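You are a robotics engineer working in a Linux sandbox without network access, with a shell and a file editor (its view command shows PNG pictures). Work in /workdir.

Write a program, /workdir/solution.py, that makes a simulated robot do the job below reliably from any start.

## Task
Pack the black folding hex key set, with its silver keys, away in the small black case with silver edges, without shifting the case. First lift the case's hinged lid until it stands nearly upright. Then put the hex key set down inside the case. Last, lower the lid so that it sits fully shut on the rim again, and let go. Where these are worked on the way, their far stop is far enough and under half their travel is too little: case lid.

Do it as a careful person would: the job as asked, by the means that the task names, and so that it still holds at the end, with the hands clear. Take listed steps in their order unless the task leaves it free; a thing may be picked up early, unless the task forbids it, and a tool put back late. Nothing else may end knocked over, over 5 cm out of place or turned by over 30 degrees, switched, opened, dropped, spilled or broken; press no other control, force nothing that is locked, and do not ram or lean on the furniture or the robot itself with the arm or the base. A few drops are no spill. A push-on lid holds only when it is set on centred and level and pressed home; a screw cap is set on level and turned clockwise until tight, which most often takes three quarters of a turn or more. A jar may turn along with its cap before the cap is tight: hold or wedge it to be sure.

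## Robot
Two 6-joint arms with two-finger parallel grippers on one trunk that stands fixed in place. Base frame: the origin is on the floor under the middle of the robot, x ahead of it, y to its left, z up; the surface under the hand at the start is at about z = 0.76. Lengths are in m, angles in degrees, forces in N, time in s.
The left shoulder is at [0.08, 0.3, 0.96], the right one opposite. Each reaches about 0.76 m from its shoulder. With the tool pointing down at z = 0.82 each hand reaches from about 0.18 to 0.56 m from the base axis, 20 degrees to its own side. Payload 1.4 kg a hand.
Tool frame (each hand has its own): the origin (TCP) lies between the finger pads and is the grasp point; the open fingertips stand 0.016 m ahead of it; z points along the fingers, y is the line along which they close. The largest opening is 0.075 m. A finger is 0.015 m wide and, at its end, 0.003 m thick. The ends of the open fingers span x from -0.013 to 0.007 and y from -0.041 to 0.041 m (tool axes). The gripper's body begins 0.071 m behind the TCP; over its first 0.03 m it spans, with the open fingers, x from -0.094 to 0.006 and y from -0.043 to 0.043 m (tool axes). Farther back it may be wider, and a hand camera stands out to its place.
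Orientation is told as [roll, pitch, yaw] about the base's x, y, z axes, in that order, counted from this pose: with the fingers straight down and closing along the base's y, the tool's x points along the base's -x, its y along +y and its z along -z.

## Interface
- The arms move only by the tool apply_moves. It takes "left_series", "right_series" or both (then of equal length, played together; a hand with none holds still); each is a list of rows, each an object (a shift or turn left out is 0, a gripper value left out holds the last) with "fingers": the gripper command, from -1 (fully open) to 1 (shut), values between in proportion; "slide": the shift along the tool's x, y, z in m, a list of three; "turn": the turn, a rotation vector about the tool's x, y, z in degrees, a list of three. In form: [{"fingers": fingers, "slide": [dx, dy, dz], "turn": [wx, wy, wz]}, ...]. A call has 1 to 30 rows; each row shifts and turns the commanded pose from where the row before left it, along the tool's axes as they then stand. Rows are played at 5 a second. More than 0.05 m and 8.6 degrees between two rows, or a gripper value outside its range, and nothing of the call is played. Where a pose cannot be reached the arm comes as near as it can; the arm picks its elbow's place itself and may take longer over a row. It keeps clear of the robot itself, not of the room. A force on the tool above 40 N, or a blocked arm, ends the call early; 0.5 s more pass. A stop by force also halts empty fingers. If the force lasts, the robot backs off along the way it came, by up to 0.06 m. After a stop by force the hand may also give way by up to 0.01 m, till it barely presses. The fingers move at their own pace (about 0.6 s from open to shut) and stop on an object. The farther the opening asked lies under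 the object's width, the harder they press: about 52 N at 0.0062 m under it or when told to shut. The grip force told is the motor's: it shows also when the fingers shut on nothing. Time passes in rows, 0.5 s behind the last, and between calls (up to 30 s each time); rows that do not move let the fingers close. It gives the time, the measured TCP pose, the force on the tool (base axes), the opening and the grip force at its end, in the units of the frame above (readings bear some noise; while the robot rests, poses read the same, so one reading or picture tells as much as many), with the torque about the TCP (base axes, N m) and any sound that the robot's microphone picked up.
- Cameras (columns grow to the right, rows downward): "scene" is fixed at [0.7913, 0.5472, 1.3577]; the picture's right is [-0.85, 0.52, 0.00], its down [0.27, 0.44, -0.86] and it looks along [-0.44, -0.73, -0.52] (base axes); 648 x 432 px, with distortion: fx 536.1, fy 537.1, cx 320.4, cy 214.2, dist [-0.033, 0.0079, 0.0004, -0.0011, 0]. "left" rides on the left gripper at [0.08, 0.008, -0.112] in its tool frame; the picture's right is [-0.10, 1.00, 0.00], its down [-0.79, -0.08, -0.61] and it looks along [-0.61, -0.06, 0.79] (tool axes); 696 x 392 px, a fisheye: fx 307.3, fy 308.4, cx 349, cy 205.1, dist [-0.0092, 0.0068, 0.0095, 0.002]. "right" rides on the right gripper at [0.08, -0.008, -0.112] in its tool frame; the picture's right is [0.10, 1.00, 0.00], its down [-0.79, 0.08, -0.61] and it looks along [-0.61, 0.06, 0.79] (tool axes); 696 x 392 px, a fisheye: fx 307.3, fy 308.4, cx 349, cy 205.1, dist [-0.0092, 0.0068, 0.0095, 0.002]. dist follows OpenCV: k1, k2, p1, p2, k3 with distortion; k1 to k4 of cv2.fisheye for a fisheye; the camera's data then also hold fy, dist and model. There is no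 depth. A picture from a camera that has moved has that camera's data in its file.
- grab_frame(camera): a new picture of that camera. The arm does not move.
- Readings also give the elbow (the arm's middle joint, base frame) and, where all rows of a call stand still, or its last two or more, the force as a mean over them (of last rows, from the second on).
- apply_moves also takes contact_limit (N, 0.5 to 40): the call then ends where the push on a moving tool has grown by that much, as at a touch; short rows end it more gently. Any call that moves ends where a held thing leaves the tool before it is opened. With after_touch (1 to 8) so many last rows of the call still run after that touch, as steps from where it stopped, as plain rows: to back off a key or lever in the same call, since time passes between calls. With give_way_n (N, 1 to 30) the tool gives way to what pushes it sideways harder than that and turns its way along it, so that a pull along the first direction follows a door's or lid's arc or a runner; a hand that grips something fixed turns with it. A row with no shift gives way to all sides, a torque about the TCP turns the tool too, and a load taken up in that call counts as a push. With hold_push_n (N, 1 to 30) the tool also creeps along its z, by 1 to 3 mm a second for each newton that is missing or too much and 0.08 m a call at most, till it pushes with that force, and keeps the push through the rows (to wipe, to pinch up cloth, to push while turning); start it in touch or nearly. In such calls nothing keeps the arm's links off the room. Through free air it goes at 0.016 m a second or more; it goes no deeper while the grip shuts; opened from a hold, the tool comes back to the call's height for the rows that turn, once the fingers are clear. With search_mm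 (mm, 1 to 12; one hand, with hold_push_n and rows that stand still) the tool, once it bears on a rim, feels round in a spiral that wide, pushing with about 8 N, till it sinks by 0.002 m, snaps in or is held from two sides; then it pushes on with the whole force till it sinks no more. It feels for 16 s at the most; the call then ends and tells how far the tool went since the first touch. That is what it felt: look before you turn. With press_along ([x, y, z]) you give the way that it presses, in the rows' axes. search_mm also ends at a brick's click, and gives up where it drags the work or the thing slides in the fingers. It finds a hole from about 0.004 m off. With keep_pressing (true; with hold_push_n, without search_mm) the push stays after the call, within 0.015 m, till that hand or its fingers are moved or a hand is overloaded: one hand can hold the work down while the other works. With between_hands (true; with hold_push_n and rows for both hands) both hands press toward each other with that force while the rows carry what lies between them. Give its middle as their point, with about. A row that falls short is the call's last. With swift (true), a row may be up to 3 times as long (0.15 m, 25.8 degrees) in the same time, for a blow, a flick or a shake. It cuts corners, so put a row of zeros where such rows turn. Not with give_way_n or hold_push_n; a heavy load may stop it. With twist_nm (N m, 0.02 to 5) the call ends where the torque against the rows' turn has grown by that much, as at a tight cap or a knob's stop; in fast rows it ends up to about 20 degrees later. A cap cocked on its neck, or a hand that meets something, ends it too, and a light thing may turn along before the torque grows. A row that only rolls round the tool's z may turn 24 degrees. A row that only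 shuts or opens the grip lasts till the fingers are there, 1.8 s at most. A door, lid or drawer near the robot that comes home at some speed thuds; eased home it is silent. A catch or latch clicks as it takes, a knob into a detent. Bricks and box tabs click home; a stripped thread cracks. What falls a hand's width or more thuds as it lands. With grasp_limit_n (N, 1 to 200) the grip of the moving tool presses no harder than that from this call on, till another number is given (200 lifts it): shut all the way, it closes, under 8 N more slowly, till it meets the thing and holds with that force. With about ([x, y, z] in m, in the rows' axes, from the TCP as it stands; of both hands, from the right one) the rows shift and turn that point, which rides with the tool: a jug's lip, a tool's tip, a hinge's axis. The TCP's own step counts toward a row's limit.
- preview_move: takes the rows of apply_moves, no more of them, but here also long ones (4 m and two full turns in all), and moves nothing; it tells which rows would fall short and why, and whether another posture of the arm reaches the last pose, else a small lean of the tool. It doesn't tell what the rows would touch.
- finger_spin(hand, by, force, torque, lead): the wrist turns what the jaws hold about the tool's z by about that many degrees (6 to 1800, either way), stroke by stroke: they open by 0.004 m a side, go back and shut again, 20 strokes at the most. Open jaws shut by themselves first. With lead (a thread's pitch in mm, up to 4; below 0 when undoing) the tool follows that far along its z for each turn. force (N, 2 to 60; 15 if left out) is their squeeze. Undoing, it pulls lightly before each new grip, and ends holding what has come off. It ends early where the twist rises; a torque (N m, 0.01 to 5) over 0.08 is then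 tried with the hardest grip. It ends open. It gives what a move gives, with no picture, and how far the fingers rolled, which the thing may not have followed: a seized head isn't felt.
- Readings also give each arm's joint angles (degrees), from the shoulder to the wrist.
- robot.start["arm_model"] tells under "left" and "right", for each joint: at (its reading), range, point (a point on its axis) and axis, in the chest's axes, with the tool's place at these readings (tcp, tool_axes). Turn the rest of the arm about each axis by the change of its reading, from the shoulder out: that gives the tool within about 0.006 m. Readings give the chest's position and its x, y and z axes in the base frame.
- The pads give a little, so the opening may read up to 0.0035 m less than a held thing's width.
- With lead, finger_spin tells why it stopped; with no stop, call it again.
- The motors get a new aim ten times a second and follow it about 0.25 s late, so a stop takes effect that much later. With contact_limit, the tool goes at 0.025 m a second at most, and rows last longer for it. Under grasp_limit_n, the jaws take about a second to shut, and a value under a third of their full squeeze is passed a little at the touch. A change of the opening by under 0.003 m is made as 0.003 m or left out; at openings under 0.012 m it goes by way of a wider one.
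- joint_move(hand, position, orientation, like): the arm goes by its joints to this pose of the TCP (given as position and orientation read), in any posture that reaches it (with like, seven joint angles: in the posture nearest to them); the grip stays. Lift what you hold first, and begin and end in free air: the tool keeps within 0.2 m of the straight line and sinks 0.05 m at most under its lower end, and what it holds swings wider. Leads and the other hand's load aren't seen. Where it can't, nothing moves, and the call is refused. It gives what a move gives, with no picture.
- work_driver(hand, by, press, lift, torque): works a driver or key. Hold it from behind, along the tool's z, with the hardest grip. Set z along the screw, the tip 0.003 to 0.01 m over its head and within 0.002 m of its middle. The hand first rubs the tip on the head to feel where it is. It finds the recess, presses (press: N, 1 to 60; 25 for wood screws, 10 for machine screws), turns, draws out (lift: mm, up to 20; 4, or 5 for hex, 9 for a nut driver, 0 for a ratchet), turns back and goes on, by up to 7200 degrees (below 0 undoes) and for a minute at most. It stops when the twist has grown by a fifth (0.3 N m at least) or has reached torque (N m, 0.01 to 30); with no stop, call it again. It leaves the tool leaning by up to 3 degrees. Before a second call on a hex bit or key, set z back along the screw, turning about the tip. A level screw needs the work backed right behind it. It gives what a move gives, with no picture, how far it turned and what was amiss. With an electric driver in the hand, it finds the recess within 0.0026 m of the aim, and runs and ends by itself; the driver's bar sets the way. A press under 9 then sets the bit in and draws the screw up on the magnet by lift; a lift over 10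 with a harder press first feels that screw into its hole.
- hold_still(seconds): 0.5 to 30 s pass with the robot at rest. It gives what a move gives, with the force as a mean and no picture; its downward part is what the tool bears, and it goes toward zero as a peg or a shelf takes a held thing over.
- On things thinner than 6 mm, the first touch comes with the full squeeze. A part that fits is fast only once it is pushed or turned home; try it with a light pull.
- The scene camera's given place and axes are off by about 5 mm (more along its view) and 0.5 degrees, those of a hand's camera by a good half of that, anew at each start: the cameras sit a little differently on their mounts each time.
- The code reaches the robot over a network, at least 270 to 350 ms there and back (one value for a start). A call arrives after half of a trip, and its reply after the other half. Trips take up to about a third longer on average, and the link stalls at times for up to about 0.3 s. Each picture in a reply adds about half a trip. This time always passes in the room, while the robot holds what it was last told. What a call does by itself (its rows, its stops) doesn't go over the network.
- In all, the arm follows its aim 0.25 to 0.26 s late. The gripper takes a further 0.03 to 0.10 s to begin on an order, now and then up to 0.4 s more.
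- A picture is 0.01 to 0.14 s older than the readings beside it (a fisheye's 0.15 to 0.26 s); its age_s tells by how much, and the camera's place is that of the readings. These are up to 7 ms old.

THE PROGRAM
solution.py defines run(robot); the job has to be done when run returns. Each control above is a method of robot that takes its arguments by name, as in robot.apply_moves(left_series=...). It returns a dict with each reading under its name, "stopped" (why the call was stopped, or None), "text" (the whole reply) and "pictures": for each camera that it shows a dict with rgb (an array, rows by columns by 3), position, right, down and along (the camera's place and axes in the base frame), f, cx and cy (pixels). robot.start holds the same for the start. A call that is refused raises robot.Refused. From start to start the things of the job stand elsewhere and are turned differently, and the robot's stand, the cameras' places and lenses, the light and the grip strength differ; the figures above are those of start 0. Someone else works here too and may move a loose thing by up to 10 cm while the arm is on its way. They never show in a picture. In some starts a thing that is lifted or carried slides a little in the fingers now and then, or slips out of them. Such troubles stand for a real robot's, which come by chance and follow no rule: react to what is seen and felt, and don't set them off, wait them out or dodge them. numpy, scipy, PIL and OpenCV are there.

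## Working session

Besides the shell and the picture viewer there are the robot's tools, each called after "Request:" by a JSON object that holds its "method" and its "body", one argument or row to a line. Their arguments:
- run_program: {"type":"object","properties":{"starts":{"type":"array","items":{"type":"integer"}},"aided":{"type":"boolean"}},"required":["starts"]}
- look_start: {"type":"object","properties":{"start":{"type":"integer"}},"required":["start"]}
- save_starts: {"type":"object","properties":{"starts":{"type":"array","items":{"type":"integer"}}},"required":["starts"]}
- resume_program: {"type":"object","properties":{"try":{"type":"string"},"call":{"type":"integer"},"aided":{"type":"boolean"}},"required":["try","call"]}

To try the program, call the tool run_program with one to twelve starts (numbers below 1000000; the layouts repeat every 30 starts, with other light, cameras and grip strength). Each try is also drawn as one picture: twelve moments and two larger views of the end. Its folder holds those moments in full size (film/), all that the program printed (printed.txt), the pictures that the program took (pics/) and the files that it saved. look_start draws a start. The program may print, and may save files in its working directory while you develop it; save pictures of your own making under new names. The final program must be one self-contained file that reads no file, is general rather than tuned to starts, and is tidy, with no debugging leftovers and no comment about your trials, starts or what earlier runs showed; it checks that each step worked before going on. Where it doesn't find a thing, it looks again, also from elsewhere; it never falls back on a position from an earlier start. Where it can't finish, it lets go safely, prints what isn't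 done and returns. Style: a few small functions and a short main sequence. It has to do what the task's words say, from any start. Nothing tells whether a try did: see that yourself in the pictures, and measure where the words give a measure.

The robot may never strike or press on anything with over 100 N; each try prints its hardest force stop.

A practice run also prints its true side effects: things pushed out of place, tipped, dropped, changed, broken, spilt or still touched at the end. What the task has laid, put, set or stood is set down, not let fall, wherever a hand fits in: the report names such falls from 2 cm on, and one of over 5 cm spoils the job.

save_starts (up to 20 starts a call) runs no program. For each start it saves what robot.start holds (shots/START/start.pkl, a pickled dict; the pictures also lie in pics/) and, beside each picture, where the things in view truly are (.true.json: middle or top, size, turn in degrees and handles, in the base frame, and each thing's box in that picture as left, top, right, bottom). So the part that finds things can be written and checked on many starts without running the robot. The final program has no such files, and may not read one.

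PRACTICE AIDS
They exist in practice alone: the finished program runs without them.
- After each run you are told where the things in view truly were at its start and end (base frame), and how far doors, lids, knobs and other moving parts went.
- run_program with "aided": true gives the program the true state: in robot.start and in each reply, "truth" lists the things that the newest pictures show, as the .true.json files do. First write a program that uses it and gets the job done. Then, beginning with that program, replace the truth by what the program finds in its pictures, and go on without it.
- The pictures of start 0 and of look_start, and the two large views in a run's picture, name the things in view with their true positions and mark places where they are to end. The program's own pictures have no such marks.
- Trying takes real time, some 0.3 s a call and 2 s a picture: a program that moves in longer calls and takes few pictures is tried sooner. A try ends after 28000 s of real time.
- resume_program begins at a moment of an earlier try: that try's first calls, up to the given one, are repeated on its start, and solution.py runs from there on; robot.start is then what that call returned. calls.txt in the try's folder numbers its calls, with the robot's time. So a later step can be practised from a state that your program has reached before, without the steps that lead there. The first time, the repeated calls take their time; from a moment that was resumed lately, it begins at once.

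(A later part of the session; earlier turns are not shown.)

```bash
cd /workdir; cat dev/p4.py
```

```text
# ---------------------------------------------------------------- the job

LID_ANGLES = [0, 12, 25, 40, 55, 70, 84]
ROLLS = [0, 90, -90, 180]
WIDTHS = {roll: (0.015, 0.027) if roll % 180 else (0.027, 0.035) for roll in ROLLS}  # of the hex key set between the fingers
AWKWARD, HOPELESS = 16, 65  # costs of putting the set in: a better grasp is sought above the first, and needed above the second


class Bench:
    """The two hands and the two things, with the ways to get about and to look for them."""

    def __init__(self, robot):
        self.robot, self.hands = robot, [Hand(robot, name) for name in ('left', 'right')]
        self.case = Thing('case', lambda T, a: [(BODY, T), (LID, T @ hinged(a))], 0.135, 0.055, 5)
        self.keys = Thing('hex key set', lambda T, a: [(KEYS, T @ rolled(a))], 0.05, 0.01, 0)
        self.top = None
        self.tried, self.alarms = [], 0  # in the present step: the strokes begun, and the close looks that failed
        self.released = self.slipped = False  # whether the hex key set has left the fingers over the case, and whether by mishap

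    @property
    def carrier(self):
        return next((hand for hand in self.hands if hand.load is not None), None)

    def steer(self, hand, goal):
        if norm(hand.aim - goal) > 0.1:
            for corner in [goal] if self.case.place is None else plan_path(hand, goal, self.case, self.top):
                hand.jump(corner)

    def park(self, but=None):
        for hand in self.hands:
            if hand is not but:
                self.steer(hand, PARKED)

    def travel(self, hand, goal):
        """Takes a hand to joint angles, once the other one is out of the way."""
        self.park(but=hand)
        self.watch()
        self.steer(hand, goal)

    def watch(self):
        """Notes if the scene camera shows that someone has moved the case. An arm may hide it, so only a clear sight counts."""
        case = self.case
        if case.place is not None:
            score, x = case.search(Picture(self.robot.grab_frame(camera='scene')['pictures']['scene']), case.angle, 0.5, [])
            if score > 0.6 and 0.03 < norm(x[:3] - case.place) < 0.14:
                case.place, case.yaw, case.only_spotted = x[:3], x[3], True
                raise Setback('the case has been moved')

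    def hiding(self, thing, margin=0.004):
        """What stands in the way of a look at a thing."""
        if thing is self.case:
            return []
        parts = ((0, RIM, 0), (RIM - margin, LID_TOP, self.case.angle))
        return [([slab(HIDDEN, (low, high + margin), margin)], self.case.pose @ hinged(angle)) for low, high, angle in parts]

    def scene(self):
        self.park(but=self.carrier)
        return Picture(self.robot.grab_frame(camera='scene')['pictures']['scene'])

    def views(self):
        """Pictures to search, with their doubt and mask: of the whole scene, then of the hands' cameras from several places."""
        yield self.scene(), 0.5, self.carrier.mask() if self.carrier else []
        for shoulder, elbow, pitch in ((-5, 95, 45), (20, 65, 50)):
            for heading in (45, 20):
                for hand in self.hands:
                    self.travel(hand, np.array([-hand.side * heading, shoulder, elbow, pitch, 0, 0]))
                    yield hand.picture(), 3, hand.mask()

    def spot(self, thing, views):
        """Searches view after view till a thing is seen. With each further view, less is asked of the best sighting so far."""
        sightings = []
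        for k, (pic, doubt, mask) in enumerate(views):
            sightings += [thing.search(pic, angle, doubt, mask + self.hiding(thing, 0.012)) for angle in thing.angles]
            score, x = max(sightings, key=lambda sighting: sighting[0])
            if score > (0.55 if thing is self.case else 0.68) - 0.02 * k:
                thing.place, thing.yaw, thing.angle, thing.only_spotted = x[:3], x[3], x[7], True
                return True
        return False

    def find(self, thing):
        if not self.spot(thing, self.views()):
            raise NotFound(f'the {thing.name} was not found')

    def measure(self, hand, thing, near):
        """Takes a hand's camera to a thing and gives the score of that look."""
        if hand.load is None and near is not None:
            hand.grip(WIDE)
        self.travel(hand, plan_view(hand, thing, self.case, self.top, hand.read if near is None else hand.joints(near)))
        return hand.look(thing, 0.012, thing.angles if hand.load is None else [thing.angle], self.hiding(thing)) or 0

    def survey(self, hand, thing, near=None):
        """Measures a thing; if it has gone from its place, finds it anew and has the step start again."""
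        yaw = thing.yaw
        if self.measure(hand, thing, near) < SEEN:
            if thing.only_spotted:
                thing.refuted.append(thing.place)
            if not self.spot(thing, [(hand.picture(), 2, hand.mask())]):
                self.find(thing)
            raise Setback(f'the {thing.name} was not where it had been')
        if abs(thing.yaw - yaw) > 90:
            raise Setback(f'the {thing.name} stands the other way round')

    def confirm(self, hand, thing):
        """Measures a thing once more from close by. Less is asked of such a look each time that it has sent the hand back."""
        score = hand.look(thing, 0.003, [thing.angle], self.hiding(thing))
        if score is not None and score < SEEN - 0.12 * self.alarms:
            self.alarms += 1
            raise Setback(f'the {thing.name} was not clearly seen from close by')

    def recover(self):
        """Notes a lost load, frees the fingers and draws the hands back from their work."""
        for hand in self.hands:
            if hand.load is not None:
                hand.note(self.robot.hold_still(seconds=1))
            if hand.load is not None and (hand.gap < EMPTY or not hand.shut):
                self.released = self.slipped = over_case(self.case, place(hand.pose() @ hand.load, KEYS_MIDDLE), 0.01)[0]
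                hand.load, self.keys.angles = None, ROLLS
            if hand.load is None and hand.shut and hand.gap > EMPTY:
                hand.grip(min(hand.gap + 0.014, WIDE))
            while hand.way_out:
                hand.move(hand.way_out.pop(), 0.01)


def find_things(bench):
    """Finds both things. Once a close look has borne the hex key set out, notes where other things lie that must not be taken for it."""
    case, keys = bench.case, bench.keys
    for thing in case, keys:
        if thing.place is None:
            bench.find(thing)
    bench.survey(min(bench.hands, key=lambda hand: norm(hand.root - keys.place)), keys)
    pic, both = bench.scene(), bench.hiding(keys, 0.012) + [(KEYS_MASK, keys.pose @ shift(0.012 * k)) for k in (X, -X, Y, -Y)]
    bench.top = Top(pic, keys)
    keys.may_be = lambda at: on_top(at) & ~over_case(case, at, 0.01) & (pic.covered(at, both) | ~pic.shows(pic.wood == 0, at))
    return True


def swing(work):
    """Carries the lid along its arc in steps, each one aimed a little beyond where the hand has got to. A drawn lid trails the hand."""
    case, hand, goal = work.case, work.hand, work.goal + 4 * (work.kind == 'draw')
    for _ in range(int(abs(goal - case.angle) / 6) + 5):
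        angle = case.angle + np.clip(goal - case.angle, -6, 6)
        hand.way_out = [work.pose(angle, 0.035)]
        hand.move(work.pose(angle), 0.003)
        case.angle = over(work.progress())
        if abs(goal - case.angle) < 1.5:
            return


def doubt_side(work):
    """A lid that has stayed shut may have been taken by its hinge side: the next look expects the case the other way round."""
    if max(work.start, work.case.angle) < 5 < work.goal:
        work.case.yaw, work.case.only_spotted = work.case.yaw + 180, True


def turn_lid(bench, goal, tolerance):
    """Turns the lid toward the goal in one stroke; tells whether it is then seen to be there."""
    case = bench.case
    work = plan_lid(bench.hands, case, goal, bench.tried)
    if work is None:
        bench.find(case)
        raise Setback('the lid is out of reach')
    hand, tolerance = work.hand, tolerance * (1 + 0.15 * len(bench.tried))
    bench.tried.append((work.kind, hand))
    bench.survey(hand, case, work.pose(case.angle))
    if abs(case.angle - work.start) > 10:
        return abs(case.angle - over(goal)) < tolerance
    work = LidWork(work.kind, hand, case, case.angle, work.goal)
    if work.cost > 1.5 * NO_PLAN:
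        raise Setback('the lid is out of reach')
    hand.grip(work.gap)
    bench.travel(hand, hand.joints(work.pose(case.angle, 0.04)))
    hand.way_out = [hand.pose()]
    for away in (0.025, 0.013):
        hand.move(work.pose(case.angle, away))
        bench.confirm(hand, case)
        work.adjust()
    hand.move(work.pose(case.angle, 0.007), 0.004, tries=2)
    hand.move(work.pose(case.angle, -0.003 if work.kind == 'draw' and case.angle < 20 else -0.001), 0.003)
    case.angles = LID_ANGLES
    if work.gap:
        hand.grip(0, force=PINCH_FORCE)
        if not 0.016 < hand.gap < 0.024:
            doubt_side(work)
            raise Setback('the fingers missed the tab')
    swing(work)
    bench.recover()
    bench.survey(hand, case)
    doubt_side(work)
    return abs(case.angle - over(goal)) < tolerance


def take_keys(bench, hand, x):
    """Takes the hex key set up with this grasp."""
    case, keys = bench.case, bench.keys

    def above(height):
        return backed(pick_pose(keys.pose, x), height)

    if strain(hand.joints(above(0.01))) > NO_PLAN or pick_cost(hand, case, keys.pose, x) > 1.7 * NO_PLAN:
        raise Setback('the hex key set is out of reach')
    beside_case = clearance(case, place(keys.pose, KEYS_POINTS), case.angle).min() < 0.03
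    hand.grip(pick_gap(x))
    bench.travel(hand, hand.joints(above(0.1 if beside_case and pick_cost(hand, case, keys.pose, x, 0.1) < NO_PLAN else 0.05)))
    hand.way_out = [hand.pose()]
    for height in (0.04, 0.025, 0):
        bench.confirm(hand, keys)
        hand.move(above(height), 0.004, tries=2 if height else 4)
    hand.grip(0)
    rolls = [roll for roll, (low, high) in WIDTHS.items() if low < hand.gap < high]
    if keys.angle not in rolls:
        hand.grip(pick_gap(x))
        keys.angles, keys.only_spotted = rolls or ROLLS, True
        raise Setback('the fingers did not shut on the hex key set as it was seen')
    hand.load, hand.rest, keys.place = held(keys.angle, x), hand.pose(), None
    hand.way_out = [plan_lift(hand, case, bench.top)]
    bench.recover()


def lay_back(bench):
    """Sets what a hand holds down on the top, at its resting place."""
    if hand := bench.carrier:
        bench.travel(hand, hand.joints(backed(hand.rest, 0.045)))
        hand.way_out = [hand.pose()]
        hand.move(hand.rest, 0.004, tries=3)
        hand.grip(PICK_GAP)
        hand.load = None
        bench.recover()


def lay_handy(bench, cost_now):
    """Moves the hex key set to a bare place from which it goes much better into the case; tells whether there was one."""
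    case, keys = bench.case, bench.keys
    cost, hand, x, lying = plan_regrasp(bench.hands, keys, case, Top(bench.scene(), keys))
    if cost_now - cost < min(0.4 * cost_now, 10):
        return False
    bench.survey(hand, keys, pick_pose(keys.pose, x))
    lying[2, 3] = keys.place[2]
    take_keys(bench, hand, x)
    hand.rest = lying @ grasp(x)
    lay_back(bench)
    return True


def pick_keys(bench):
    """Takes the hex key set up with the hand and the grasp that suit the case best; or first lays it more handily."""
    case, keys = bench.case, bench.keys
    if keys.place is None:
        bench.find(keys)
    cost, x, hand = plan_pick(bench.hands, keys, case, bench.top)
    if cost < AWKWARD or not lay_handy(bench, cost):
        bench.survey(hand, keys, pick_pose(keys.pose, x))
        take_keys(bench, hand, plan_pick([hand], keys, case, bench.top)[1])


def lower_keys(bench, hand):
    """Lowers the held set as deep into the case as the hand gets, and lets go."""
    case = bench.case

    def plan(bounds):
        hand.look_at_load()
        cost, x = cheapest(lambda x: placing_cost(hand, case, bench.top, hand.load, x), *bounds, 10000)
        down, above, _ = placing(case, bench.top, hand.load, x[None])
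        if cost > HOPELESS or strain(hand.joints(np.r_[down, above])).max() > NO_PLAN:
            bench.recover()
            lay_back(bench)
            raise Setback('the set cannot be put in as it is held')
        return x, down[0], above[0]

    x, down, above = plan(PLACINGS)
    bench.survey(hand, case, above)
    x, down, above = plan(PLACINGS)
    bench.travel(hand, hand.joints(RAISED @ above))
    for height in 0.035, 0.015, 0:
        hand.way_out = [RAISED @ above]
        hand.move(shift(height * Z) @ above, tries=2)
        bench.confirm(hand, case)
        x, down, above = plan(around(x, *PLACINGS))
    hand.way_out = [RAISED @ above, above]
    for share in 0, 0.5, 1:
        hand.move(above + share * (down - above), 0.004, tries=2)
    hand.grip(RELEASE_GAP)
    hand.load, bench.keys.angles, bench.released, bench.slipped = None, ROLLS, True, False
    bench.recover()


def lies_outside(bench):
    """Whether the hex key set is seen on the top, and then clearly from close by. After a slip it is sought from all places."""
    keys = bench.keys
    if not bench.spot(keys, bench.views() if bench.slipped else [next(bench.views())]):
        return False
    _, x, hand = plan_pick(bench.hands, keys, bench.case, bench.top)
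    return bench.measure(hand, keys, pick_pose(keys.pose, x)) > 0.58


def put_keys(bench):
    """Does the next thing toward having the hex key set in the case; tells whether it is in."""
    if bench.released:
        bench.released = not lies_outside(bench)
        return bench.released
    if bench.case.angle < OPEN - 12:
        lay_back(bench)
        turn_lid(bench, OPEN, 4)
    elif bench.carrier:
        lower_keys(bench, bench.carrier)
    else:
        pick_keys(bench)
    return False


def clear_hands(bench):
    lay_back(bench)
    bench.park()
    return True


def attempt(bench, task, tries, step, *arguments):
    """Repeats a step until it has been seen to work; tells whether it has."""
    bench.tried, bench.alarms = [], 0
    while tries:
        tries -= 1
        try:
            bench.recover()
            if step(bench, *arguments):
                return True
        except Setback as setback:
            print(f'{task}: {setback}')
            if isinstance(setback, NotFound):
                tries //= 3
    return False


STEPS = [('finding the things', 12, find_things), ('opening the lid', 14, turn_lid, OPEN, 4),
         ('putting the hex key set in', 30, put_keys), ('shutting the lid', 10, turn_lid, SHUT, 2.5)]


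def run(robot):
    bench, steps = Bench(robot), list(STEPS)
    while steps and attempt(bench, *steps[0]):
        steps.pop(0)
    if not attempt(bench, 'clearing the hands', 5, clear_hands):
        steps.append(('clearing the hands',))
    if steps:
        print('not done:', ', '.join(step[0] for step in steps))
```

```bash
cd /workdir; cat dev/p1.py
```

```text
"""Opens the small case, sets the hex key set down inside it and shuts the lid.

Things are found by fitting edge models to the pictures. Each contact is planned for the hand that reaches it best,
measured again with that hand's camera just before the touch, and checked afterwards.
"""
import cv2
import numpy as np
from numpy.linalg import inv, norm
from scipy.linalg import eigvalsh
from scipy.ndimage import distance_transform_edt, map_coordinates
from scipy.spatial import ConvexHull
from scipy.spatial.transform import Rotation

X, Y, Z = np.eye(3)
TABLE, CLUTTER = 0.76, 0.83  # the heights of the bench top and of the other things on it
SIDES = 0.5  # farther to either side, taller things may stand
RANDOM = np.random.default_rng(0)


class Setback(Exception):
    """One attempt at a step went wrong; the step can be tried again."""


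class NotFound(Setback):
    """A thing was not seen from any place."""


# ---------------------------------------------------------------- geometry

def unit(v):
    return v / (norm(v, axis=-1, keepdims=True) + 1e-12)


def rot(axis, degrees=1.0):
    v = np.asarray(axis, float) * np.asarray(degrees, float)[..., None]
    return Rotation.from_rotvec(v.reshape(-1, 3), degrees=True).as_matrix().reshape(v.shape + (3,))


def turn_of(R):
    return Rotation.from_matrix(R).as_rotvec(degrees=True)


def frame(R=np.eye(3), p=(0, 0, 0)):
    R, p = np.asarray(R), np.asarray(p)
    T = np.zeros(np.broadcast_shapes(R.shape[:-2], p.shape[:-1]) + (4, 4))
    T[..., :3, :3], T[..., :3, 3], T[..., 3, 3] = R, p, 1
    return T


def shift(p):
    return frame(p=p)


def about(R, point):
    return frame(R, point - (R @ point[..., None])[..., 0])


def place(T, points):
    return points @ np.swapaxes(T[..., :3, :3], -1, -2) + T[..., None, :3, 3]


def grid(*axes):
    return np.stack(np.meshgrid(*axes, indexing='ij'), -1).reshape(-1, len(axes)).astype(float)


def over(value):
    return np.maximum(value, 0)


def on_top(points):
    return (np.abs(points[..., :2] - [0.525, 0]) < [0.325, 0.45]).all(-1)


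def cheapest(cost, low, high, count):
    """The numbers between low and high with the least cost: random samples, then ever closer ones round the best."""
    low, high = np.array(low, float), np.array(high, float)
    x = RANDOM.uniform(low, high, (count, len(low)))
    for spread in (0.1, 0.06, 0.04, 0.02, 0.01, 0.005, 0):
        costs = np.concatenate([cost(part) for part in np.array_split(x, len(x) // 300 + 1)])
        best = x[costs.argsort()[:count // 100]]
        noise = RANDOM.normal(0, spread, (20 * len(best), len(low))) * (high - low)
        x = np.r_[best, np.clip(np.repeat(best, 20, 0) + noise, low, high)]
    return costs.min(), best[0]


def around(x, low, high):
    """Narrow bounds round the numbers x, within the wide ones."""
    reach = 0.04 * np.subtract(high, low)
    return np.maximum(x - reach, low), np.minimum(x + reach, high)


# ---------------------------------------------------------------- edge models in pictures

AIR, BLACK, METAL, GREY, HIDDEN = range(5)


class Solid:
    """A convex part: its bounding planes, and points and directions along its edges."""

    def __init__(self, look, *corners):
        corners = np.concatenate(corners)
        self.look, self.planes = look, np.unique(ConvexHull(corners).equations.round(6), axis=0)
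        on = np.abs(corners @ self.planes[:, :3].T + self.planes[:, 3]) < 1e-5
        points, along = [], []
        for i, j in zip(*np.nonzero(np.triu(on.astype(int) @ on.T >= 2, 1))):
            edge = corners[j] - corners[i]
            n = int(norm(edge) / 0.004) + 1
            points += [corners[i] + edge * (k + 0.5) / n for k in range(n)]
            along += [unit(edge)] * n
        self.points, self.along = np.array(points), np.array(along)

    def hit(self, origin, rays):
        """How far along each ray the part is met (9 where it is missed), and how squarely."""
        slope = rays @ self.planes[:, :3].T + 1e-12
        t = -(self.planes[:, :3] @ origin + self.planes[:, 3]) / slope
        enter, leave = np.where(slope < 0, t, 0), np.where(slope > 0, t, 9).min(1)
        face = np.arange(len(rays)), enter.argmax(1)
        return np.where(enter[face] < leave, enter[face], 9), -slope[face] / norm(rays, axis=1)


class Picture:
    """A picture as two planes: red, in which black parts stand out, and red less blue, in which grey ones do."""

    def __init__(self, data):
        self.data = data
        self.pose = frame(np.stack([data[k] for k in ('right', 'down', 'along')], 1), data['position'])
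        rgb = cv2.GaussianBlur(data['rgb'].astype(np.float32), (0, 0), 0.7)
        self.planes = red, warm = np.stack([rgb[..., 0], over(rgb[..., 0] - rgb[..., 2])])
        self.wood = ((warm > 0.25 * red) & (red > 0.5 * np.median(red))).astype(np.float32)

    @property
    def eye(self):
        return self.pose[:3, 3]

    def pixel(self, points):
        x, y, z = np.moveaxis((points - self.eye) @ self.pose[:3, :3], -1, 0)
        c, r = self.data, np.hypot(x, y) + 1e-9
        if c['model'] == 'fisheye':
            a, terms = np.minimum(np.arctan2(r, z), 1.5), c['dist']
        else:
            a, terms = np.minimum(r / np.maximum(z, 1e-6), 1.5), c['dist'][:2]
        scale = a * np.polyval([*terms[::-1], 1], a * a) / r
        return np.stack([c['cx'] + c['f'] * x * scale, c['cy'] + c['fy'] * y * scale], -1)

    def inside(self, uv):
        c = self.data
        framed = ((uv > 3) & (uv < np.array(c['rgb'].shape[1::-1]) - 4)).all(-1)
        return framed & (np.hypot(uv[..., 0] - c['cx'], uv[..., 1] - c['cy']) < 1.08 * c['f'])

    def shows(self, marked, points):
        """Which points fall on marked pixels."""
        uv = self.pixel(points)
        return self.inside(uv) & (map_coordinates(marked, uv.T[::-1], order=0) > 0)

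    def covered(self, points, scene):
        """Which points lie in or behind the solids of a scene."""
        rays = points - self.eye
        return np.any([rays[:, 0] > 9] + [s.hit(place(inv(T), self.eye)[0], rays @ T[:3, :3])[0] < 1 for solids, T in scene for s in solids], 0)

    def value(self, plane, uv, order=1):
        return map_coordinates(self.planes, np.broadcast_arrays(plane, uv[..., 1], uv[..., 0]), order=order, mode='nearest')


class Outline:
    """The edges of a scene, a list of (solids, pose), that show in a picture as a step from dark to light.

    Black faces count unless they are seen so flat that they mirror; grey ones count against the wooden top.
    """

    def __init__(self, pic, scene, count=9999):
        parts = [(g, s, T, inv(T)) for g, (solids, T) in enumerate(scene) for s in solids]
        drawn = [part for part in parts if part[1].look != HIDDEN]
        group = np.concatenate([[g] * len(s.points) for g, s, _, _ in drawn])
        rays = np.concatenate([place(T, s.points) for _, s, T, _ in drawn]) - pic.eye
        along = np.concatenate([s.along @ T[:3, :3].T for _, s, T, _ in drawn])
        reach = norm(rays, axis=1)
        across = unit(np.cross(along, rays)) * reach[:, None] / pic.data['f']
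        fan = np.concatenate([rays + k * across for k in (-1.7, -0.3, 0.3, 1.7, 0)])
        hits = np.array([s.hit(place(back, pic.eye)[0], fan @ back[:3, :3].T) for _, s, _, back in parts])
        first = hits[:, 0].argmin(0)
        (depth, square), first = hits[first, :, np.arange(len(fan))].T.reshape(2, 5, -1), first.reshape(5, -1)
        behind = pic.eye + rays * (TABLE - pic.eye[2]) / np.minimum(rays[:, 2:], -1e-6)
        looks = np.where(depth < 9, np.array([s.look for _, s, _, _ in parts])[first], AIR)[:4]
        black = (looks[1:3] == BLACK).any(0)
        dark = looks == np.where(black, BLACK, GREY)
        shown = (dark[0] == dark[1]) & (dark[1] != dark[2]) & (dark[2] == dark[3])
        shown &= np.where(black, np.where(dark[1], square[0], square[3]) > 0.2, (looks == AIR).any(0) & on_top(behind))
        shown &= (looks != HIDDEN).all(0) & (depth[4] > 1 - 0.002 / reach) & pic.inside(pic.pixel(rays + pic.eye))
        shown &= shown.cumsum() % max(1, shown.sum() // count) == 0
        ends = pic.eye + np.stack([rays, rays + across * np.where(dark[1], 1, -1)[:, None]], 1)
        self.pic, self.plane, self.size = pic, np.where(black, 0, 1)[shown], shown.sum()
        self.local = [place(inv(T), ends[shown & (group == g)].reshape(-1, 3)) for g, (_, T) in enumerate(scene)]

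    def pixels(self, scene):
        """Where the edges lie for other poses of the scene, and the way to their lighter side."""
        uv = self.pic.pixel(np.concatenate([place(T, p) for (_, T), p in zip(scene, self.local) if len(p)], -2))
        return uv[..., ::2, :], unit(uv[..., 1::2, :] - uv[..., ::2, :])

    def contrast(self, scene, *steps):
        uv, normal = self.pixels(scene)
        dark, light = (np.stack([self.pic.value(self.plane, uv + side * k * normal, 0) for k in steps]) for side in (-1, 1))
        return (np.clip((light - dark) / (light + dark + 25), -0.2, 0.5) * self.pic.inside(uv)).mean((0, -1))

    def offsets(self, uv, normal, span):
        """For each edge point: how far along its normal the picture's step lies, and how clear it is."""
        t = np.arange(-span - 2, span + 2.1, 0.5)
        line = self.pic.value(self.plane[:, None], uv[:, None] + t[:, None] * normal[:, None])
        rise, level, t = line[:, 4:] - line[:, :-4], line[:, 4:] + line[:, :-4] + 25, t[3:-3]
        peak = (rise[:, 1:-1] >= rise[:, :-2]) & (rise[:, 1:-1] >= rise[:, 2:])
        clear = np.minimum(rise / level, 0.3)[:, 1:-1] / 0.3 * peak
        n, i = np.arange(len(uv)), (clear * np.exp(-0.7 * (t / span) ** 2)).argmax(1)
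        a, b, c = rise[n, i], rise[n, i + 1], rise[n, i + 2]
        return t[i] + 0.25 * np.clip((a - c) / (a - 2 * b + c - 1e-6), -1, 1), np.clip(clear[n, i] * 2 - 0.4, 0, 1)


def fit(pic, model, prior, sigma, start, spans):
    """Adjusts the numbers of model(numbers) till its edges lie on the picture's. Gives a score, the numbers and the doubt left in them.

    The score is the share of edges found; it is low unless they are found in both directions of the picture.
    """
    x, sigma = np.array(start, float), np.asarray(sigma, float)
    for span in spans:
        edges = Outline(pic, model(x))
        if edges.size < 20:
            return 0.0, x, sigma
        uv, normal = edges.pixels(model(x))
        offset, clear = edges.offsets(uv, normal, span)
        J = ((edges.pixels(model(x + 0.01 * np.diag(sigma)))[0] - uv) * normal).sum(-1).T * 100
        step, pull = np.zeros(len(x)), (prior - x) / np.where(sigma > 0, sigma, np.inf)
        for scale in (0.6, 0.4, 0.3, 0.3):
            w = 0.3 * clear / (1 + ((offset - J @ step) / (scale * span)) ** 2) ** 2
            step = np.linalg.solve(J.T * w @ J + np.eye(len(x)), J.T * w @ offset + pull)
        x += step * sigma
    found = clear * np.exp(-((offset - J @ step) / 1.5) ** 2)
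    ways = normal.T * np.where(edges.plane, 0.4, 1)
    shares = eigvalsh(ways * found @ normal + 0.5 * np.eye(2), ways @ normal + np.eye(2))
    return float(np.sqrt(shares.prod())), x, sigma * np.sqrt(np.diag(inv(J.T * w @ J + np.eye(len(x)))))


def best_fit(pic, model, prior, sigma, starts, spans=(14, 10, 7, 5, 3, 2)):
    """The best of the fits from several starts; of two that are alike, the one nearer to what was expected."""
    results = [fit(pic, model, prior, sigma, x, spans) for x in starts]
    return max(results, key=lambda result: result[0] - 0.015 * norm((result[1] - prior) / np.add(sigma, 1e-9)) ** 2)


def peaks(scores, tries, apart, count):
    found = []
    for _ in range(count):
        found.append(tries[scores.argmax()])
        scores = np.where((np.abs(tries - found[-1]) < apart).all(1), -9, scores)
    return found


# ---------------------------------------------------------------- the things
# The case's x runs along the hinge, its y from the front to the hinge; both things have their origin under their middle.

RIM, LID_TOP, FLOOR = 0.09, 0.11, 0.004
HALF = np.array([0.0675, 0.0376])
HINGE = np.array([0, 0.038, RIM])
KEYS_MIDDLE = np.array([0, 0, 0.0095])


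def strip(i, j, heights):
    corners = HALF + [(-0.009, 0.0001), (0.0001, -0.009), (0.0018, 0.0018)]
    return Solid(METAL, [(i * x, j * y, z) for x, y in corners for z in heights])


def slab(look, heights, wider=0.0):
    return Solid(look, grid(*np.outer(HALF + wider, [-1, 1]), heights))


def side_plate(s):
    outline = [(-0.046, 0.003), (-0.043, 0), (0.042, 0), (0.047, 0.005), (0.047, 0.0135), (0.042, 0.0185), (-0.043, 0.0185), (-0.046, 0.0155)]
    return Solid(BLACK, [(x, s * y, z) for x, z in outline for y in (0.0113, 0.0154)])


BODY = [slab(BLACK, (0, RIM + 0.0001))] + [strip(i, j, (0, RIM)) for i in (-1, 1) for j in (-1, 1)]
LID = [slab(BLACK, (RIM - 0.0001, 0.105)), slab(METAL, (0.105, LID_TOP), 0.0003), slab(GREY, (LID_TOP, LID_TOP + 0.0001), 0.0003),
       Solid(GREY, grid((-0.05, -0.03), (-0.0415, -0.0377), (0.1, 0.1127))), strip(-1, -1, (RIM, 0.105)), strip(1, -1, (RIM, 0.105))]
KEYS = [side_plate(-1), side_plate(1), Solid(BLACK, grid((-0.0395, 0.0415), (-0.0144, 0.0144), (0, 0.0025))),
        Solid(METAL, grid([0.0434], (-0.0095, 0.0095), (0.006, 0.0173)), grid([-0.009], [0.0095], (0.0295, 0.0325)),
              grid([-0.029], [-0.0095], (0.02, 0.025)))]


def hinged(angle):
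    return about(rot(-X, angle), HINGE)


def rolled(angle):
    """The hex key set as it lies when it is rolled about its long axis."""
    return shift(0.006 * np.abs(np.sin(np.radians(angle)))[..., None] * Z) @ about(rot(X, angle), KEYS_MIDDLE)


class Thing:
    """What is known of a thing. Its angle is that of the lid, or the roll of the hex key set."""

    def __init__(self, name, parts, size, height, angle_doubt):
        self.name, self.parts, self.size, self.height, self.angle_doubt = name, parts, size, height, angle_doubt
        self.place, self.yaw, self.angle, self.angles, self.may_be = None, 0.0, 0.0, [0], on_top
        self.only_spotted = True  # till a hand's camera has measured it, it may stand the other way round
        self.refuted = []  # places where it was spotted but then not seen from close by

    @property
    def pose(self):
        return frame(rot(Z, self.yaw), self.place)

    def model(self, error, mask):
        """The scene for the numbers: place (3), yaw, three from which error() makes the camera's error, angle."""
        return lambda x: self.parts(error(x[..., 4:7]) @ frame(rot(Z, x[..., 3]), x[..., :3]), x[..., 7]) + mask

    def search(self, pic, angle, doubt, mask):
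        """Tries every place and yaw where the picture shows something black on the wooden top."""
        model, pitch, turn = self.model(lambda v: about(rot(v), pic.eye), mask), 0.003 + 0.025 * self.size, np.eye(8)[3]
        likely = cv2.erode(pic.planes[0], np.ones((int(self.size * 300),) * 2)) < 0.6 * np.median(pic.planes[0]) + 15
        likely &= cv2.blur(pic.wood, (int(self.size * 1000) + 30,) * 2) > 0.2

        def fitting(x):
            middles = x[:, :3] + 0.3 * self.size * Z
            return pic.shows(likely, middles) & ~pic.covered(middles, mask) & self.may_be(middles)

        def plausible(x):
            body = place(frame(rot(Z, x[3]), x[:3]), self.size * grid(np.linspace(-0.7, 0.7, 5), (-0.25, 0, 0.25), [0.3]))
            in_view = (self.may_be(body) & pic.inside(pic.pixel(body)) & ~pic.covered(body, mask)).mean() > 0.7
            return (fitting(x[None])[0] and in_view) * 0.8 ** sum(norm(x[:3] - at) < 0.04 for at in self.refuted)

        spots = grid(np.arange(0.2, 0.85, pitch), np.arange(-0.45, 0.45, pitch), [TABLE], *[[0]] * 4, [angle])
        spots = spots[fitting(spots)]
        if not len(spots):
            return 0.0, None
        spots[:, 3] = np.degrees(np.arctan2(*(spots[:, :2] - pic.eye[:2]).T[::-1]))
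        middle = spots[norm(pic.pixel(spots[:, :3]) - [pic.data['cx'], 0.7 * pic.data['cy']], axis=1).argmin()]
        turns, scores = np.arange(0, 360, 9)[:, None] * turn, []
        for t in turns:
            edges = Outline(pic, model(middle + t), 40)
            scores.append(edges.contrast(model(spots + t), pitch * 550) if edges.size else np.zeros(len(spots)))
        starts = peaks(np.concatenate(scores), np.concatenate(spots + turns[:, None]), [0.02, 0.02, 1, 25, 1, 1, 1, 1], 12)
        sigma = [0.02, 0.02, 0.002, 15, doubt, doubt, doubt, self.angle_doubt * (angle > 0)]
        results = [fit(pic, model, x, sigma, x, (6, 4, 3, 2)) for s in starts for x in (s, s + 180 * turn)]
        return max(((score * plausible(x), x) for score, x, _ in results), key=lambda result: result[0])
```

```bash
cd /workdir; cat dev/p2.py; cat dev/t9.py; cat dev/d1.py; cat dev/build.py
```

```text
# ---------------------------------------------------------------- the arms
# Joints are base, shoulder, elbow (0 when stretched), wrist pitch, wrist yaw and roll.

SHOULDER, UPPER, FORE, LINK, HAND, OFFSET = 0.96, 0.264, 0.2522, 0.074, 0.1663, 0.044
LOWEST, HIGHEST = np.array([[-100, -60, 12, -84, -84, -113], [100, 110, 140, 84, 84, 113]])
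PARKED = np.array([0, -50, 116, 40, 0, 0.0])
SAG = np.array([0, 0.7, -0.7, 1.6, 0, 0])
WIDE, EMPTY = 0.075, 0.012
SEEN = 0.47  # the least score of a fit that is believed


def to_joints(root, T):
    """The joint angles for tool poses. Beyond the arm's reach the elbow's angle is negative."""
    x, z = T[..., :3, 0], T[..., :3, 2]
    w = T[..., :3, 3] - OFFSET * x - HAND * z - root
    out = unit(w * [1, 1, 0])
    pitch = np.arctan2(-z[..., 2], (z * out).sum(-1))
    r, h = (w * out).sum(-1) - LINK * np.cos(pitch) - 0.02, w[..., 2] + LINK * np.sin(pitch)
    stretch = (r * r + h * h - UPPER ** 2 - FORE ** 2) / (2 * UPPER * FORE)
    elbow = np.arccos(np.clip(stretch, -1, 1)) - over(stretch - 1)
    shoulder = np.arctan2(r, h) - np.arctan2(FORE * np.sin(elbow), UPPER + FORE * np.cos(elbow))
    down = -np.sin(pitch)[..., None] * out - np.cos(pitch)[..., None] * Z
    yaw = np.arcsin(np.clip((z * np.cross(Z, out)).sum(-1), -1, 1))
    roll = np.arctan2((x * np.cross(z, down)).sum(-1), (x * down).sum(-1))
    wrist = pitch - shoulder - elbow + np.radians(76.24)
    return np.degrees(np.stack([np.arctan2(w[..., 1], w[..., 0]), shoulder, elbow, wrist, yaw, roll], -1))


def to_pose(root, q):
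    base, shoulder, elbow, pitch, yaw, roll = np.moveaxis(q, -1, 0)
    return (frame(rot(Z, base), root) @ frame(rot(Y, shoulder), 0.02 * X) @ frame(rot(Y, elbow), UPPER * Z)
            @ frame(rot(Y, pitch + 13.76), FORE * Z) @ frame(rot(X, -yaw), LINK * Z) @ frame(rot(Z, roll)) @ shift([OFFSET, 0, HAND]))


def sunk(height):
    """A cost for parts of the arm that come down toward the other things on the top."""
    return np.interp(height - CLUTTER, [-0.06, -0.01, 0.01, 0.035], [3.2, 2.6, 0.6, 0])


def strain(q):
    """A cost that is small for easy postures with the wrist well up, and 10 or more beyond the joints' limits or with the wrist at the stand."""
    wrist = UPPER * np.exp(1j * np.radians(q[..., 1])) + FORE * np.exp(1j * np.radians(q[..., 1] + q[..., 2]))
    at_stand = 100 * over(np.minimum(0.18 - wrist.imag * np.cos(np.radians(q[..., 0])), -wrist.real))
    beyond = (over(LOWEST - q) + over(q - HIGHEST)).sum(-1) + at_stand
    near = (over(1 - np.minimum(q - LOWEST, HIGHEST - q) / [9, 9, 25, 9, 9, 9]) ** 2).sum(-1)
    return near + 0.2 * (q[..., 4] / 90) ** 2 + sunk(SHOULDER + wrist.real - 0.035) + 10 * (beyond > 0) + beyond


def stick(q):
    """By how many degrees friction holds each joint back; the shoulder's grows as the arm reaches out."""
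    return np.array([0.19, min(0.4 + 0.011 * abs(q[1]), 0.92), 0.42, 0.28, 0.3, 0.25])


def shut_hand():
    """Points on the shut fingers, the gripper's body, its motor and its camera, in the tool's frame."""
    fingers = [(x, s * np.interp(-z, [-0.016, 0.015, 0.052], [0.003, 0.007, 0.021]), z)
               for z in np.linspace(0.016, -0.062, 10) for x in np.linspace(0.007, z - 0.024, 2 + int((0.02 - z) / 0.025)) for s in (-1, 1)]
    body = grid(np.linspace(-0.094, 0.006, 5), np.linspace(-0.043, 0.043, 5), (-0.071, -0.1))
    body = body[(np.abs(body[:, 0] + 0.044) > 0.04) | (np.abs(body[:, 1]) > 0.04)]
    motor = np.concatenate(rot(Z, np.arange(0, 360, 45))[:, None] @ grid([0.033], [0], (-0.125, -0.155, -0.19))[..., None])[..., 0] - OFFSET * X
    return np.r_[fingers, body, motor, grid((0.063, 0.105), (-0.025, 0.025), (-0.1, -0.145)), grid((0.02, 0.04), [0], [-0.12])]


SHUT_HAND, FINGER_POINTS = shut_hand(), 64  # so many of its points lie on the fingers


def hand_points(gap):
    on_fingers = np.arange(len(SHUT_HAND))[:, None] < FINGER_POINTS
    return SHUT_HAND + np.multiply.outer(gap / 2, np.sign(SHUT_HAND) * Y * on_fingers)


def finger(s):
    tip = grid((0.0073, -0.0042), (-s * 0.0004, s * 0.0022), [0.0131])
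    middle = grid((0.0078, -0.033), (s * 0.0008, s * 0.0069), [-0.015])
    return [Solid(BLACK, tip, middle), Solid(BLACK, middle, grid((0.0085, -0.075), (s * 0.0008, s * 0.0216), [-0.052]))]


FINGERS = {s: finger(s) for s in (-1, 1)}
FINGER_MASKS = {s: [Solid(HIDDEN, grid((0.01, -0.012), (-s * 0.003, s * 0.006), [0.018]), grid((0.01, -0.09), (-s * 0.003, s * 0.024), (-0.052, -0.07)))]
                for s in (-1, 1)}
BODY_MASK = [Solid(HIDDEN, grid((-0.1, 0.012), (-0.07, 0.07), (-0.2, -0.045)))]
KEYS_MASK = [Solid(HIDDEN, grid((-0.051, 0.051), (-0.019, 0.019), (-0.003, 0.03)))]
KEYS_POINTS = np.r_[grid(np.linspace(-0.046, 0.046, 9), (-0.0155, 0.0155), (0, 0.019)), [(-0.009, 0.01, 0.033), (-0.03, -0.01, 0.026)]]


class Hand:
    """One arm. It keeps what its camera has shown of its errors: the camera's mount and the wrist joints' offsets."""

    def __init__(self, robot, name):
        self.robot, self.name, self.side = robot, name, 1 if name == 'left' else -1
        self.root = np.array(robot.start['chest position']) + [0.06, 0.3 * self.side, 0]
        self.signs, self.zeros = np.array([-self.side, 1, 1, 1, self.side, -self.side]), np.array([0, 0, 13.76, 0, 90, 0])
        self.note(robot.start)
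        self.aim, self.bias = self.read, 0  # the commanded joint angles, and what they must lie off the wanted ones
        self.home = self.looked_from = self.read
        self.offsets, self.play_left = SAG, np.array([2.6, 1.5, 4])
        self.mount = inv(to_pose(self.root, self.read)) @ Picture(robot.start['pictures'][name]).pose
        self.given_mount, self.mount_score = self.mount, 0.4
        self.shut = False  # whether the fingers have been told to shut
        self.load, self.rest = None, None  # while the hex key set is held: its pose in the tool's frame, and the tool's to lay it down
        self.way_out = []  # the poses through which it draws back from its present work

    def note(self, reply):
        self.read = (np.delete(reply[self.name + '_joint angles'], 2) - self.zeros) * self.signs
        self.gap = reply[self.name + '_finger_gap']

    def foot(self, offsets):
        """The arm's root as it goes with these offsets: in the home posture the tool's place is read rightly."""
        return self.root + (to_pose(self.root, self.home) - to_pose(self.root, self.home + offsets))[..., :3, 3]

    def pose(self, q=None, more=0):
        return to_pose(self.foot(self.offsets + more), (self.read if q is None else q) + self.offsets + more)

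    def joints(self, T):
        return to_joints(self.foot(self.offsets), T) - self.offsets

    def points(self):
        own = hand_points(self.gap)
        return own if self.load is None else np.r_[own, place(self.load, KEYS_POINTS)]

    def check(self, reply, moved=False):
        self.note(reply)
        if reply['stopped'] or moved and 'short by' in reply['text']:
            self.aim, self.bias = self.read, 0
            raise Setback(reply['stopped'] or 'the arm fell short')
        if self.load is not None and self.gap < EMPTY:
            raise Setback('the hex key set has slipped out')

    def play(self, rows, **options):
        for i in range(0, len(rows), 30):
            self.check(self.robot.apply_moves(**{self.name + '_series': rows[i:i + 30]}, **options), 'slide' in rows[0])

    def grip(self, gap, force=200):
        if abs(gap - self.gap) > 0.002:
            self.shut = gap == 0
            self.play([{'fingers': 1 - 2 * gap / WIDE}], grasp_limit_n=force)

    def jump(self, q):
        """Goes by the robot's own joint move, which also makes the commanded pose known exactly; else by rows."""
        T = to_pose(self.root, q)
        angles = Rotation.from_matrix(T[:3, :3] @ rot(Y, 180)).as_euler('xyz', degrees=True)
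        like = np.insert(q * self.signs + self.zeros, 2, 0)
        try:
            self.check(self.robot.joint_move(hand=self.name, position=T[:3, 3].tolist(), orientation=angles.tolist(), like=like.tolist()), True)
            self.aim, self.bias = q, 0
        except self.robot.Refused:
            self.follow([q], 0.02)

    def follow(self, path, pace):
        """Moves through these joint angles, commanding each joint ahead by what its friction holds it back."""
        aims, last, way, rows = [self.aim], self.read, 0, []
        for q in path:
            way = np.clip(way + (q - last) / 0.2, -1, 1)
            count = int(max(norm((self.pose(q) - self.pose(last))[:3, 3]) / pace, norm(q - last) / (200 * pace))) + 1
            aims += list(np.linspace(last, q, count + 1)[1:] + way * stick(q) + self.bias)
            last = q
        poses = to_pose(self.root, np.array(aims))
        for step in inv(poses[:-1]) @ poses[1:]:
            turn = turn_of(step[:3, :3])
            count = int(max(norm(step[:3, 3]) / 0.049, norm(turn) / 8.5)) + 1
            rows += [{'slide': (step[:3, 3] @ rot(turn, k / count) / count).tolist(), 'turn': (turn / count).tolist()} for k in range(count)]
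        self.play(rows)
        self.aim, self.bias = aims[-1], np.clip(self.bias + 0.6 * (last - self.read), -2, 2)

    def move(self, T, pace=0.006, tries=1):
        """Moves straight to a pose; with more tries, corrects what is left, content with less each time."""
        for k in range(tries):
            now = self.pose()
            share = np.linspace(0, 1, int(norm((T - now)[:3, 3]) / 0.02) + 2)[1:]
            poses = frame(rot(turn_of(T[:3, :3] @ now[:3, :3].T), share) @ now[:3, :3], now[:3, 3] + np.outer(share, (T - now)[:3, 3]))
            self.follow(np.clip(self.joints(poses), LOWEST - 2, HIGHEST + 2), pace)
            if norm((T - self.pose())[:3, 3]) < 0.0017 * (k + 1):
                return

    def picture(self):
        """A picture at rest, with the camera's pose corrected. Open fingers in it show how the camera sits on its mount."""
        self.check(self.robot.hold_still(seconds=1))
        pic = Picture(self.robot.grab_frame(camera=self.name)['pictures'][self.name])

        def fingers(x):
            T = pic.pose @ inv(self.given_mount) @ shift(x)
            return [(FINGERS[s], T @ shift(s * WIDE / 2 * Y)) for s in (-1, 1)] + [(BODY_MASK, T)]

        if self.gap > WIDE - 0.002:
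            score, x, _ = fit(pic, fingers, np.zeros(3), [0.003] * 3, np.zeros(3), (14, 10, 7, 5, 3, 2))
            if score > self.mount_score:
                self.mount_score, self.mount = score, shift(-x) @ self.given_mount
        pic.pose = self.pose() @ self.mount
        return pic

    def mask(self, with_load=True):
        T = self.pose()
        own = [(FINGER_MASKS[s], T @ shift(s * self.gap / 2 * Y)) for s in (-1, 1)] + [(BODY_MASK, T)]
        return own + ([(KEYS_MASK, T @ self.load)] if with_load and self.load is not None else [])

    def look(self, thing, doubt, angles, others=()):
        """Measures a thing that lies about where it is thought to; gives the fit's score, None if it is out of view."""
        pic, wrist, change = self.picture(), np.eye(6)[3:], min(norm(self.read - self.looked_from) / 80, 1)
        doubt, play = doubt + 0.002 * change, np.hypot(self.play_left, 0.3 + 0.5 * change)
        model = thing.model(lambda v: self.pose() @ inv(self.pose(more=v @ wrist)), self.mask() + list(others))
        results = []
        for yaw, angle in grid(thing.yaw + np.array([0, 180] if thing.only_spotted else [0]), angles):
            prior = np.r_[thing.place[:2], TABLE, yaw, 0, 0, 0, angle]
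            sigma = np.r_[doubt, doubt, 0.003, 100 * doubt + 0.5, play, 80 * doubt * thing.angle_doubt * (len(angles) > 1 or angle > 0)]
            edges, tries = Outline(pic, model(prior), 80), RANDOM.normal(prior, 1.8 * sigma, (5000, 8))
            if edges.size >= 30:
                starts = [prior] + peaks(edges.contrast(model(tries), 3, 8), tries, sigma + 1e-6, 5)
                results.append(best_fit(pic, model, prior, sigma * [1.5, 1.5, 1, 1, 1, 1, 1, 1], starts))
        if not results:
            return None
        trust = 0.0003 if thing.only_spotted else 0.001

        def merit(result):
            score, x, _ = result
            return score - trust * min(abs(x[7] - thing.angle), 50) - 0.2 * thing.size * (abs(x[3] - thing.yaw) > 90)

        score, x, left = max(results, key=merit)
        if score > SEEN:
            thing.place, thing.yaw, thing.angle, thing.only_spotted = x[:3], x[3], x[7], False
            self.offsets, self.play_left, self.looked_from = self.offsets + x[4:7] @ wrist, left[4:7], self.read
        return score

    def look_at_load(self):
        """Measures how the hex key set sits between the fingers."""
        pic, T, mask = self.picture(), self.pose(), self.mask(with_load=False)

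        def load(x):
            return shift(x[..., :3]) @ about(rot(x[..., 3:]), 0.007 * Z) @ self.load

        def model(x):
            return [(KEYS, T @ load(x))] + mask

        starts = grid((-0.006, 0, 0.006), [0], [0], [0], (-24, -12, 0, 12, 24), [0])
        score, x, _ = best_fit(pic, model, np.zeros(6), [0.006, 0.0007, 0.004, 1.5, 12, 1], starts)
        if score > 0.35:
            self.load = load(x)


import sys,time; sys.path.insert(0,'/workdir/dev')
exec(''.join(open(f'/workdir/dev/p{i}.py').read() for i in(1,2,3)))
from common import load
np.set_printoptions(suppress=True,linewidth=200,formatter={'float':lambda v:f'{v:.3g}' if abs(v)>=1 else f'{v:.2f}'})
def setup(s):
    d,T=load(s)
    class R: start=d
    hands=[Hand(R,n) for n in('left','right')]
    case=Thing('case',None,0.135,0.055,5);keys=Thing('keys',None,0.05,0.01,0)
    for t,n in((case,'instrument case'),(keys,'folding hex key set')): t.place=np.array([*T[n]['centre'][:2],TABLE]);t.yaw=T[n]['yaw']
    return hands,case,keys
if __name__=='__main__':
  for s in range(int(sys.argv[1]),int(sys.argv[2])):
    hands,case,keys=setup(s);out=f'{s:2d}';t=time.time()
    for a,g in((0,OPEN),(84,SHUT)):
        case.angle=a
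        try: w=plan_lid(hands,case,g);out+=f' |{w.kind} {w.hand.name[0]} {w.cost:.1f} {w.goal:.0f} {w.numbers[:4].round(1)}'
        except Setback: out+=' |NONE'
    print(out,f'{time.time()-t:.0f}s')

# ======== debugging wrapper
import pickle, time, traceback
np.set_printoptions(suppress=True,linewidth=200,formatter={'float':lambda v:f'{v:.1f}'})
VIEWS=[];LAST={};FIRST={};LOG=open('log.txt','w')
def log(*a):
    print(f"[{LAST.get('n',0)}]",*a,file=LOG,flush=True)
def draw(pic,scene,size=400,gamma=0.6,span=3,text=''):
    e=Outline(pic,scene)
    if len(e.plane)<2:
        im=cv2.resize(pic.data['rgb'][:,:,::-1].copy(),(size,size));cv2.putText(im,text,(4,14),0,0.5,(255,255,0),1);return im
    uv,normal=e.pixels(scene);off,clear=e.offsets(uv,normal,span)
    m=(uv.min(0)+uv.max(0))/2;S=min(size*0.75/np.ptp(uv,axis=0).max(),5)
    M=np.array([[S,0,size/2-m[0]*S],[0,S,size/2-m[1]*S]])
    im=cv2.warpAffine(pic.data['rgb'][:,:,::-1].copy(),M,(size,size),flags=cv2.INTER_CUBIC)
    im=(255*(im/255.)**gamma).astype(np.uint8)
    for a,o,c in zip(uv*S+M[:,2],off,clear): cv2.circle(im,tuple(int(round(v)) for v in a),1,(0,255,0) if c>0.5 and abs(o)<1.2 else (255,0,0),-1)
    cv2.putText(im,text,(4,14),0,0.5,(255,255,0),1)
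    return im
def sheet():
    ims=list(VIEWS)
    while len(ims)%6: ims.append(ims[0]*0)
    cv2.imwrite('views.png',np.vstack([np.hstack(ims[i:i+6]) for i in range(0,len(ims),6)]))
def tr(n): return LAST.get('truth',{}).get(n)
def state():
    c,l,k=tr('instrument case'),tr('case lid'),tr('folding hex key set')
    if not c or not l: return ''
    f=FIRST.setdefault('c',c)
    s=f"lid {l['now']:.0f} case {((np.array(c['centre'])-f['centre'])*1000@rot(Z,f['yaw']))} y{c['yaw']-f['yaw']:.0f}"
    if k: s+=f" hex {((np.array(k['centre'])-c['centre'])*1000@rot(Z,c['yaw']))+[0,0,45]} y{(k['yaw']-c['yaw']+180)%360-180:.0f} t{k['tilt']}"
    return s
class Spy:
    def __init__(self,robot): self.r=robot;self.start=robot.start;self.Refused=robot.Refused
    def __getattr__(self,n):
        def f(**k):
            try: r=getattr(self.r,n)(**k)
            except self.Refused as e: LAST['n']=LAST.get('n',0)+1;log('REFUSED',n,e);raise
            LAST['n']=LAST.get('n',0)+1
            if 'truth' in r: LAST.setdefault('truth',{}).update({t['name']:t for t in r['truth']})
            if n!='grab_frame': LAST['reply']=r
            else: LAST['pic']=r['pictures'][k['camera']]
            if r.get('stopped'): log('STOP',r['stopped'])
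            if 'short' in r.get('text','') or 'sound' in r.get('text','').lower(): log('TEXT',[l for l in r['text'].split('\n') if 'short' in l or 'sound' in l.lower()])
            return r
        return f
_best_fit=best_fit;FITS=[]
def best_fit(pic,model,*a,**k):
    r=_best_fit(pic,model,*a,**k);FITS.append((r[0],r[1],pic,model(r[1]),a[0]));return r
def shown(tag):
    if not FITS: log(tag,'out of view',state());return
    q,x,pic,model,prior=max(FITS,key=lambda f:f[0]);others=sorted((round(f[0],2) for f in FITS),reverse=True)[1:2];FITS.clear()
    VIEWS.append(draw(pic,model,320,text=f"{LAST['n']} {tag} {q:.2f}"))
    d=(x-prior)*([1e3]*3+[1]*(len(x)-3))
    log(tag,f'q{q:.2f}',d,f'a{x[-1]:.1f}' if len(x)==8 else '',state())
def wrap(cls,name,after):
    old=getattr(cls,name)
    def new(self,*a,**k):
        r=old(self,*a,**k);after(self,r,*a,**k);return r
    setattr(cls,name,new)
LOOKS=[];_look=Hand.look
def _keep(h,t,d,angles,others=()):
    rec=dict(hand={k:np.copy(v) if isinstance(v,np.ndarray) else v for k,v in vars(h).items() if k not in('robot','way_out')},thing=(t.name,t.place.copy(),t.yaw,t.angle),doubt=d,angles=list(angles),others=[T for _,T in others])
    r=_look(h,t,d,angles,others);rec.update(n=LAST['n'],data={k:v for k,v in LAST['pic'].items() if k!='rgb'},truth=dict(LAST.get('truth',{})),score=r,after=(t.place.copy(),t.yaw,t.angle));LOOKS.append(rec);return r
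Hand.look=_keep
wrap(Hand,'look',lambda h,r,t,d,*a,**k:shown(f'{h.name[0]} {t.name[:4]} {d*1000:.0f}'))
wrap(Hand,'look_at_load',lambda h,r:shown(f'{h.name[0]} load'))
wrap(Hand,'grip',lambda h,r,g,**k:log(h.name[0],'grip',g,k,'->',h.gap,state()))
wrap(Hand,'move',lambda h,r,T,*a,**k:log('  move',(h.pose()-T)[:3,3]*1000,f'{h.gap*1000:.1f}',np.array(LAST['reply'][h.name+'_force']),state()))
wrap(Bench,'travel',lambda b,r,h,q:log(h.name[0],'travel',q.round(),(h.read-q).round(1),f'OUT {b.top.outside(h.pose()[:3,3])*1e3:.0f}' if h.load is not None else ''))
def _searched(t,r,pic,angle,doubt,mask):
    if LAST.get('watch') is not None and t.name=='case':
        p=LAST.pop('watch');c=tr('instrument case')
        log('WATCH',f'a{angle:.0f} q{r[0]:.2f}','' if r[1] is None else f"d{norm(r[1][:3]-p)*1e3:.0f} true{norm(r[1][:2]-c['centre'][:2])*1e3 if c else -1:.0f} y{(r[1][3]-t.yaw+180)%360-180:.0f}");return
    log('search',t.name,angle,f'q{r[0]:.2f}',None if r[1] is None else r[1]*[1e3,1e3,1e3,1,1,1,1,1])
    if r[1] is not None: VIEWS.append(draw(pic,t.model(lambda v:about(rot(v),pic.eye),mask)(r[1]),320,text=f"{LAST['n']} search {r[0]:.2f}"))
wrap(Thing,'search',_searched)
_watch=Bench.watch
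def _w(b):
    LAST['watch']=b.case.place;_watch(b)
Bench.watch=_w
_plan_lid=plan_lid
def plan_lid(*a):
    w=_plan_lid(*a)
    if w: log('plan',w.kind,w.hand.name,f'{w.cost:.1f}',w.goal,w.numbers*[1,1,1,1,1,1e3])
    return w
_plan_pick=plan_pick
def plan_pick(h,k,c,t):
    r=_plan_pick(h,k,c,t);log('pickplan',r[2].name,f'{r[0]:.1f}',r[1]*[1e3,1,1,1,1,1,1,1,1e3,1e3]);return r
_plan_regrasp=plan_regrasp
def plan_regrasp(*a):
    r=_plan_regrasp(*a);log('regrasp',f'{r[0]:.1f}',r[1].name,r[2]*[1e3,1,1,1,1,1e3,1e3,1]);return r
_placing=placing
def placing(case,top,load,x):
    r=_placing(case,top,load,x)
    if len(x)==1:
        L=inv(case.pose)@r[0][0]@load;s=f"{x[0]*[1,1,1,1e3,1e3]} low {place(L,KEYS_POINTS)[:,2].min()*1e3:.0f} mid {place(L,KEYS_MIDDLE)[0]*1e3}"
        if LAST.get('pl')!=s: log('placing',s);LAST['pl']=s
    return r
JL=[]
def _jl(kind):
    def f(h,r,*a,**k): JL.append((h.name,kind,h.aim.copy(),h.read.copy(),np.array(a[0][-1] if kind=='f' else a[0]),np.r_[LAST['reply'][h.name+'_force'],LAST['reply'][h.name+'_wrist_torque']],h.gap,h.load is not None))
    return f
wrap(Hand,'follow',_jl('f'));wrap(Hand,'jump',_jl('j'))
_print=print
def print(*a,**k):
    if 'file' not in k: log('SAY',*a)
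    if 'file' in k or 'not done' in str(a[0]) or 'Trace' in str(a[0]) or 'File' in str(a[0]): _print(*a,**k)
_run=run
def run(robot):
    try: _run(Spy(robot))
    except Exception: print(traceback.format_exc()[-600:])
    log('end',state());sheet();pickle.dump(JL,open('joints.pkl','wb'));pickle.dump(LOOKS,open('looks.pkl','wb'))
import sys,re
out=''
for f in sys.argv[1:]:
    out+=re.sub(r'^from (vis|models|find|arm|plan|core) import \*\n','',open('/workdir/dev/'+f+'.py').read(),flags=re.M)+'\n'
open('/workdir/solution.py','w').write(out)
```

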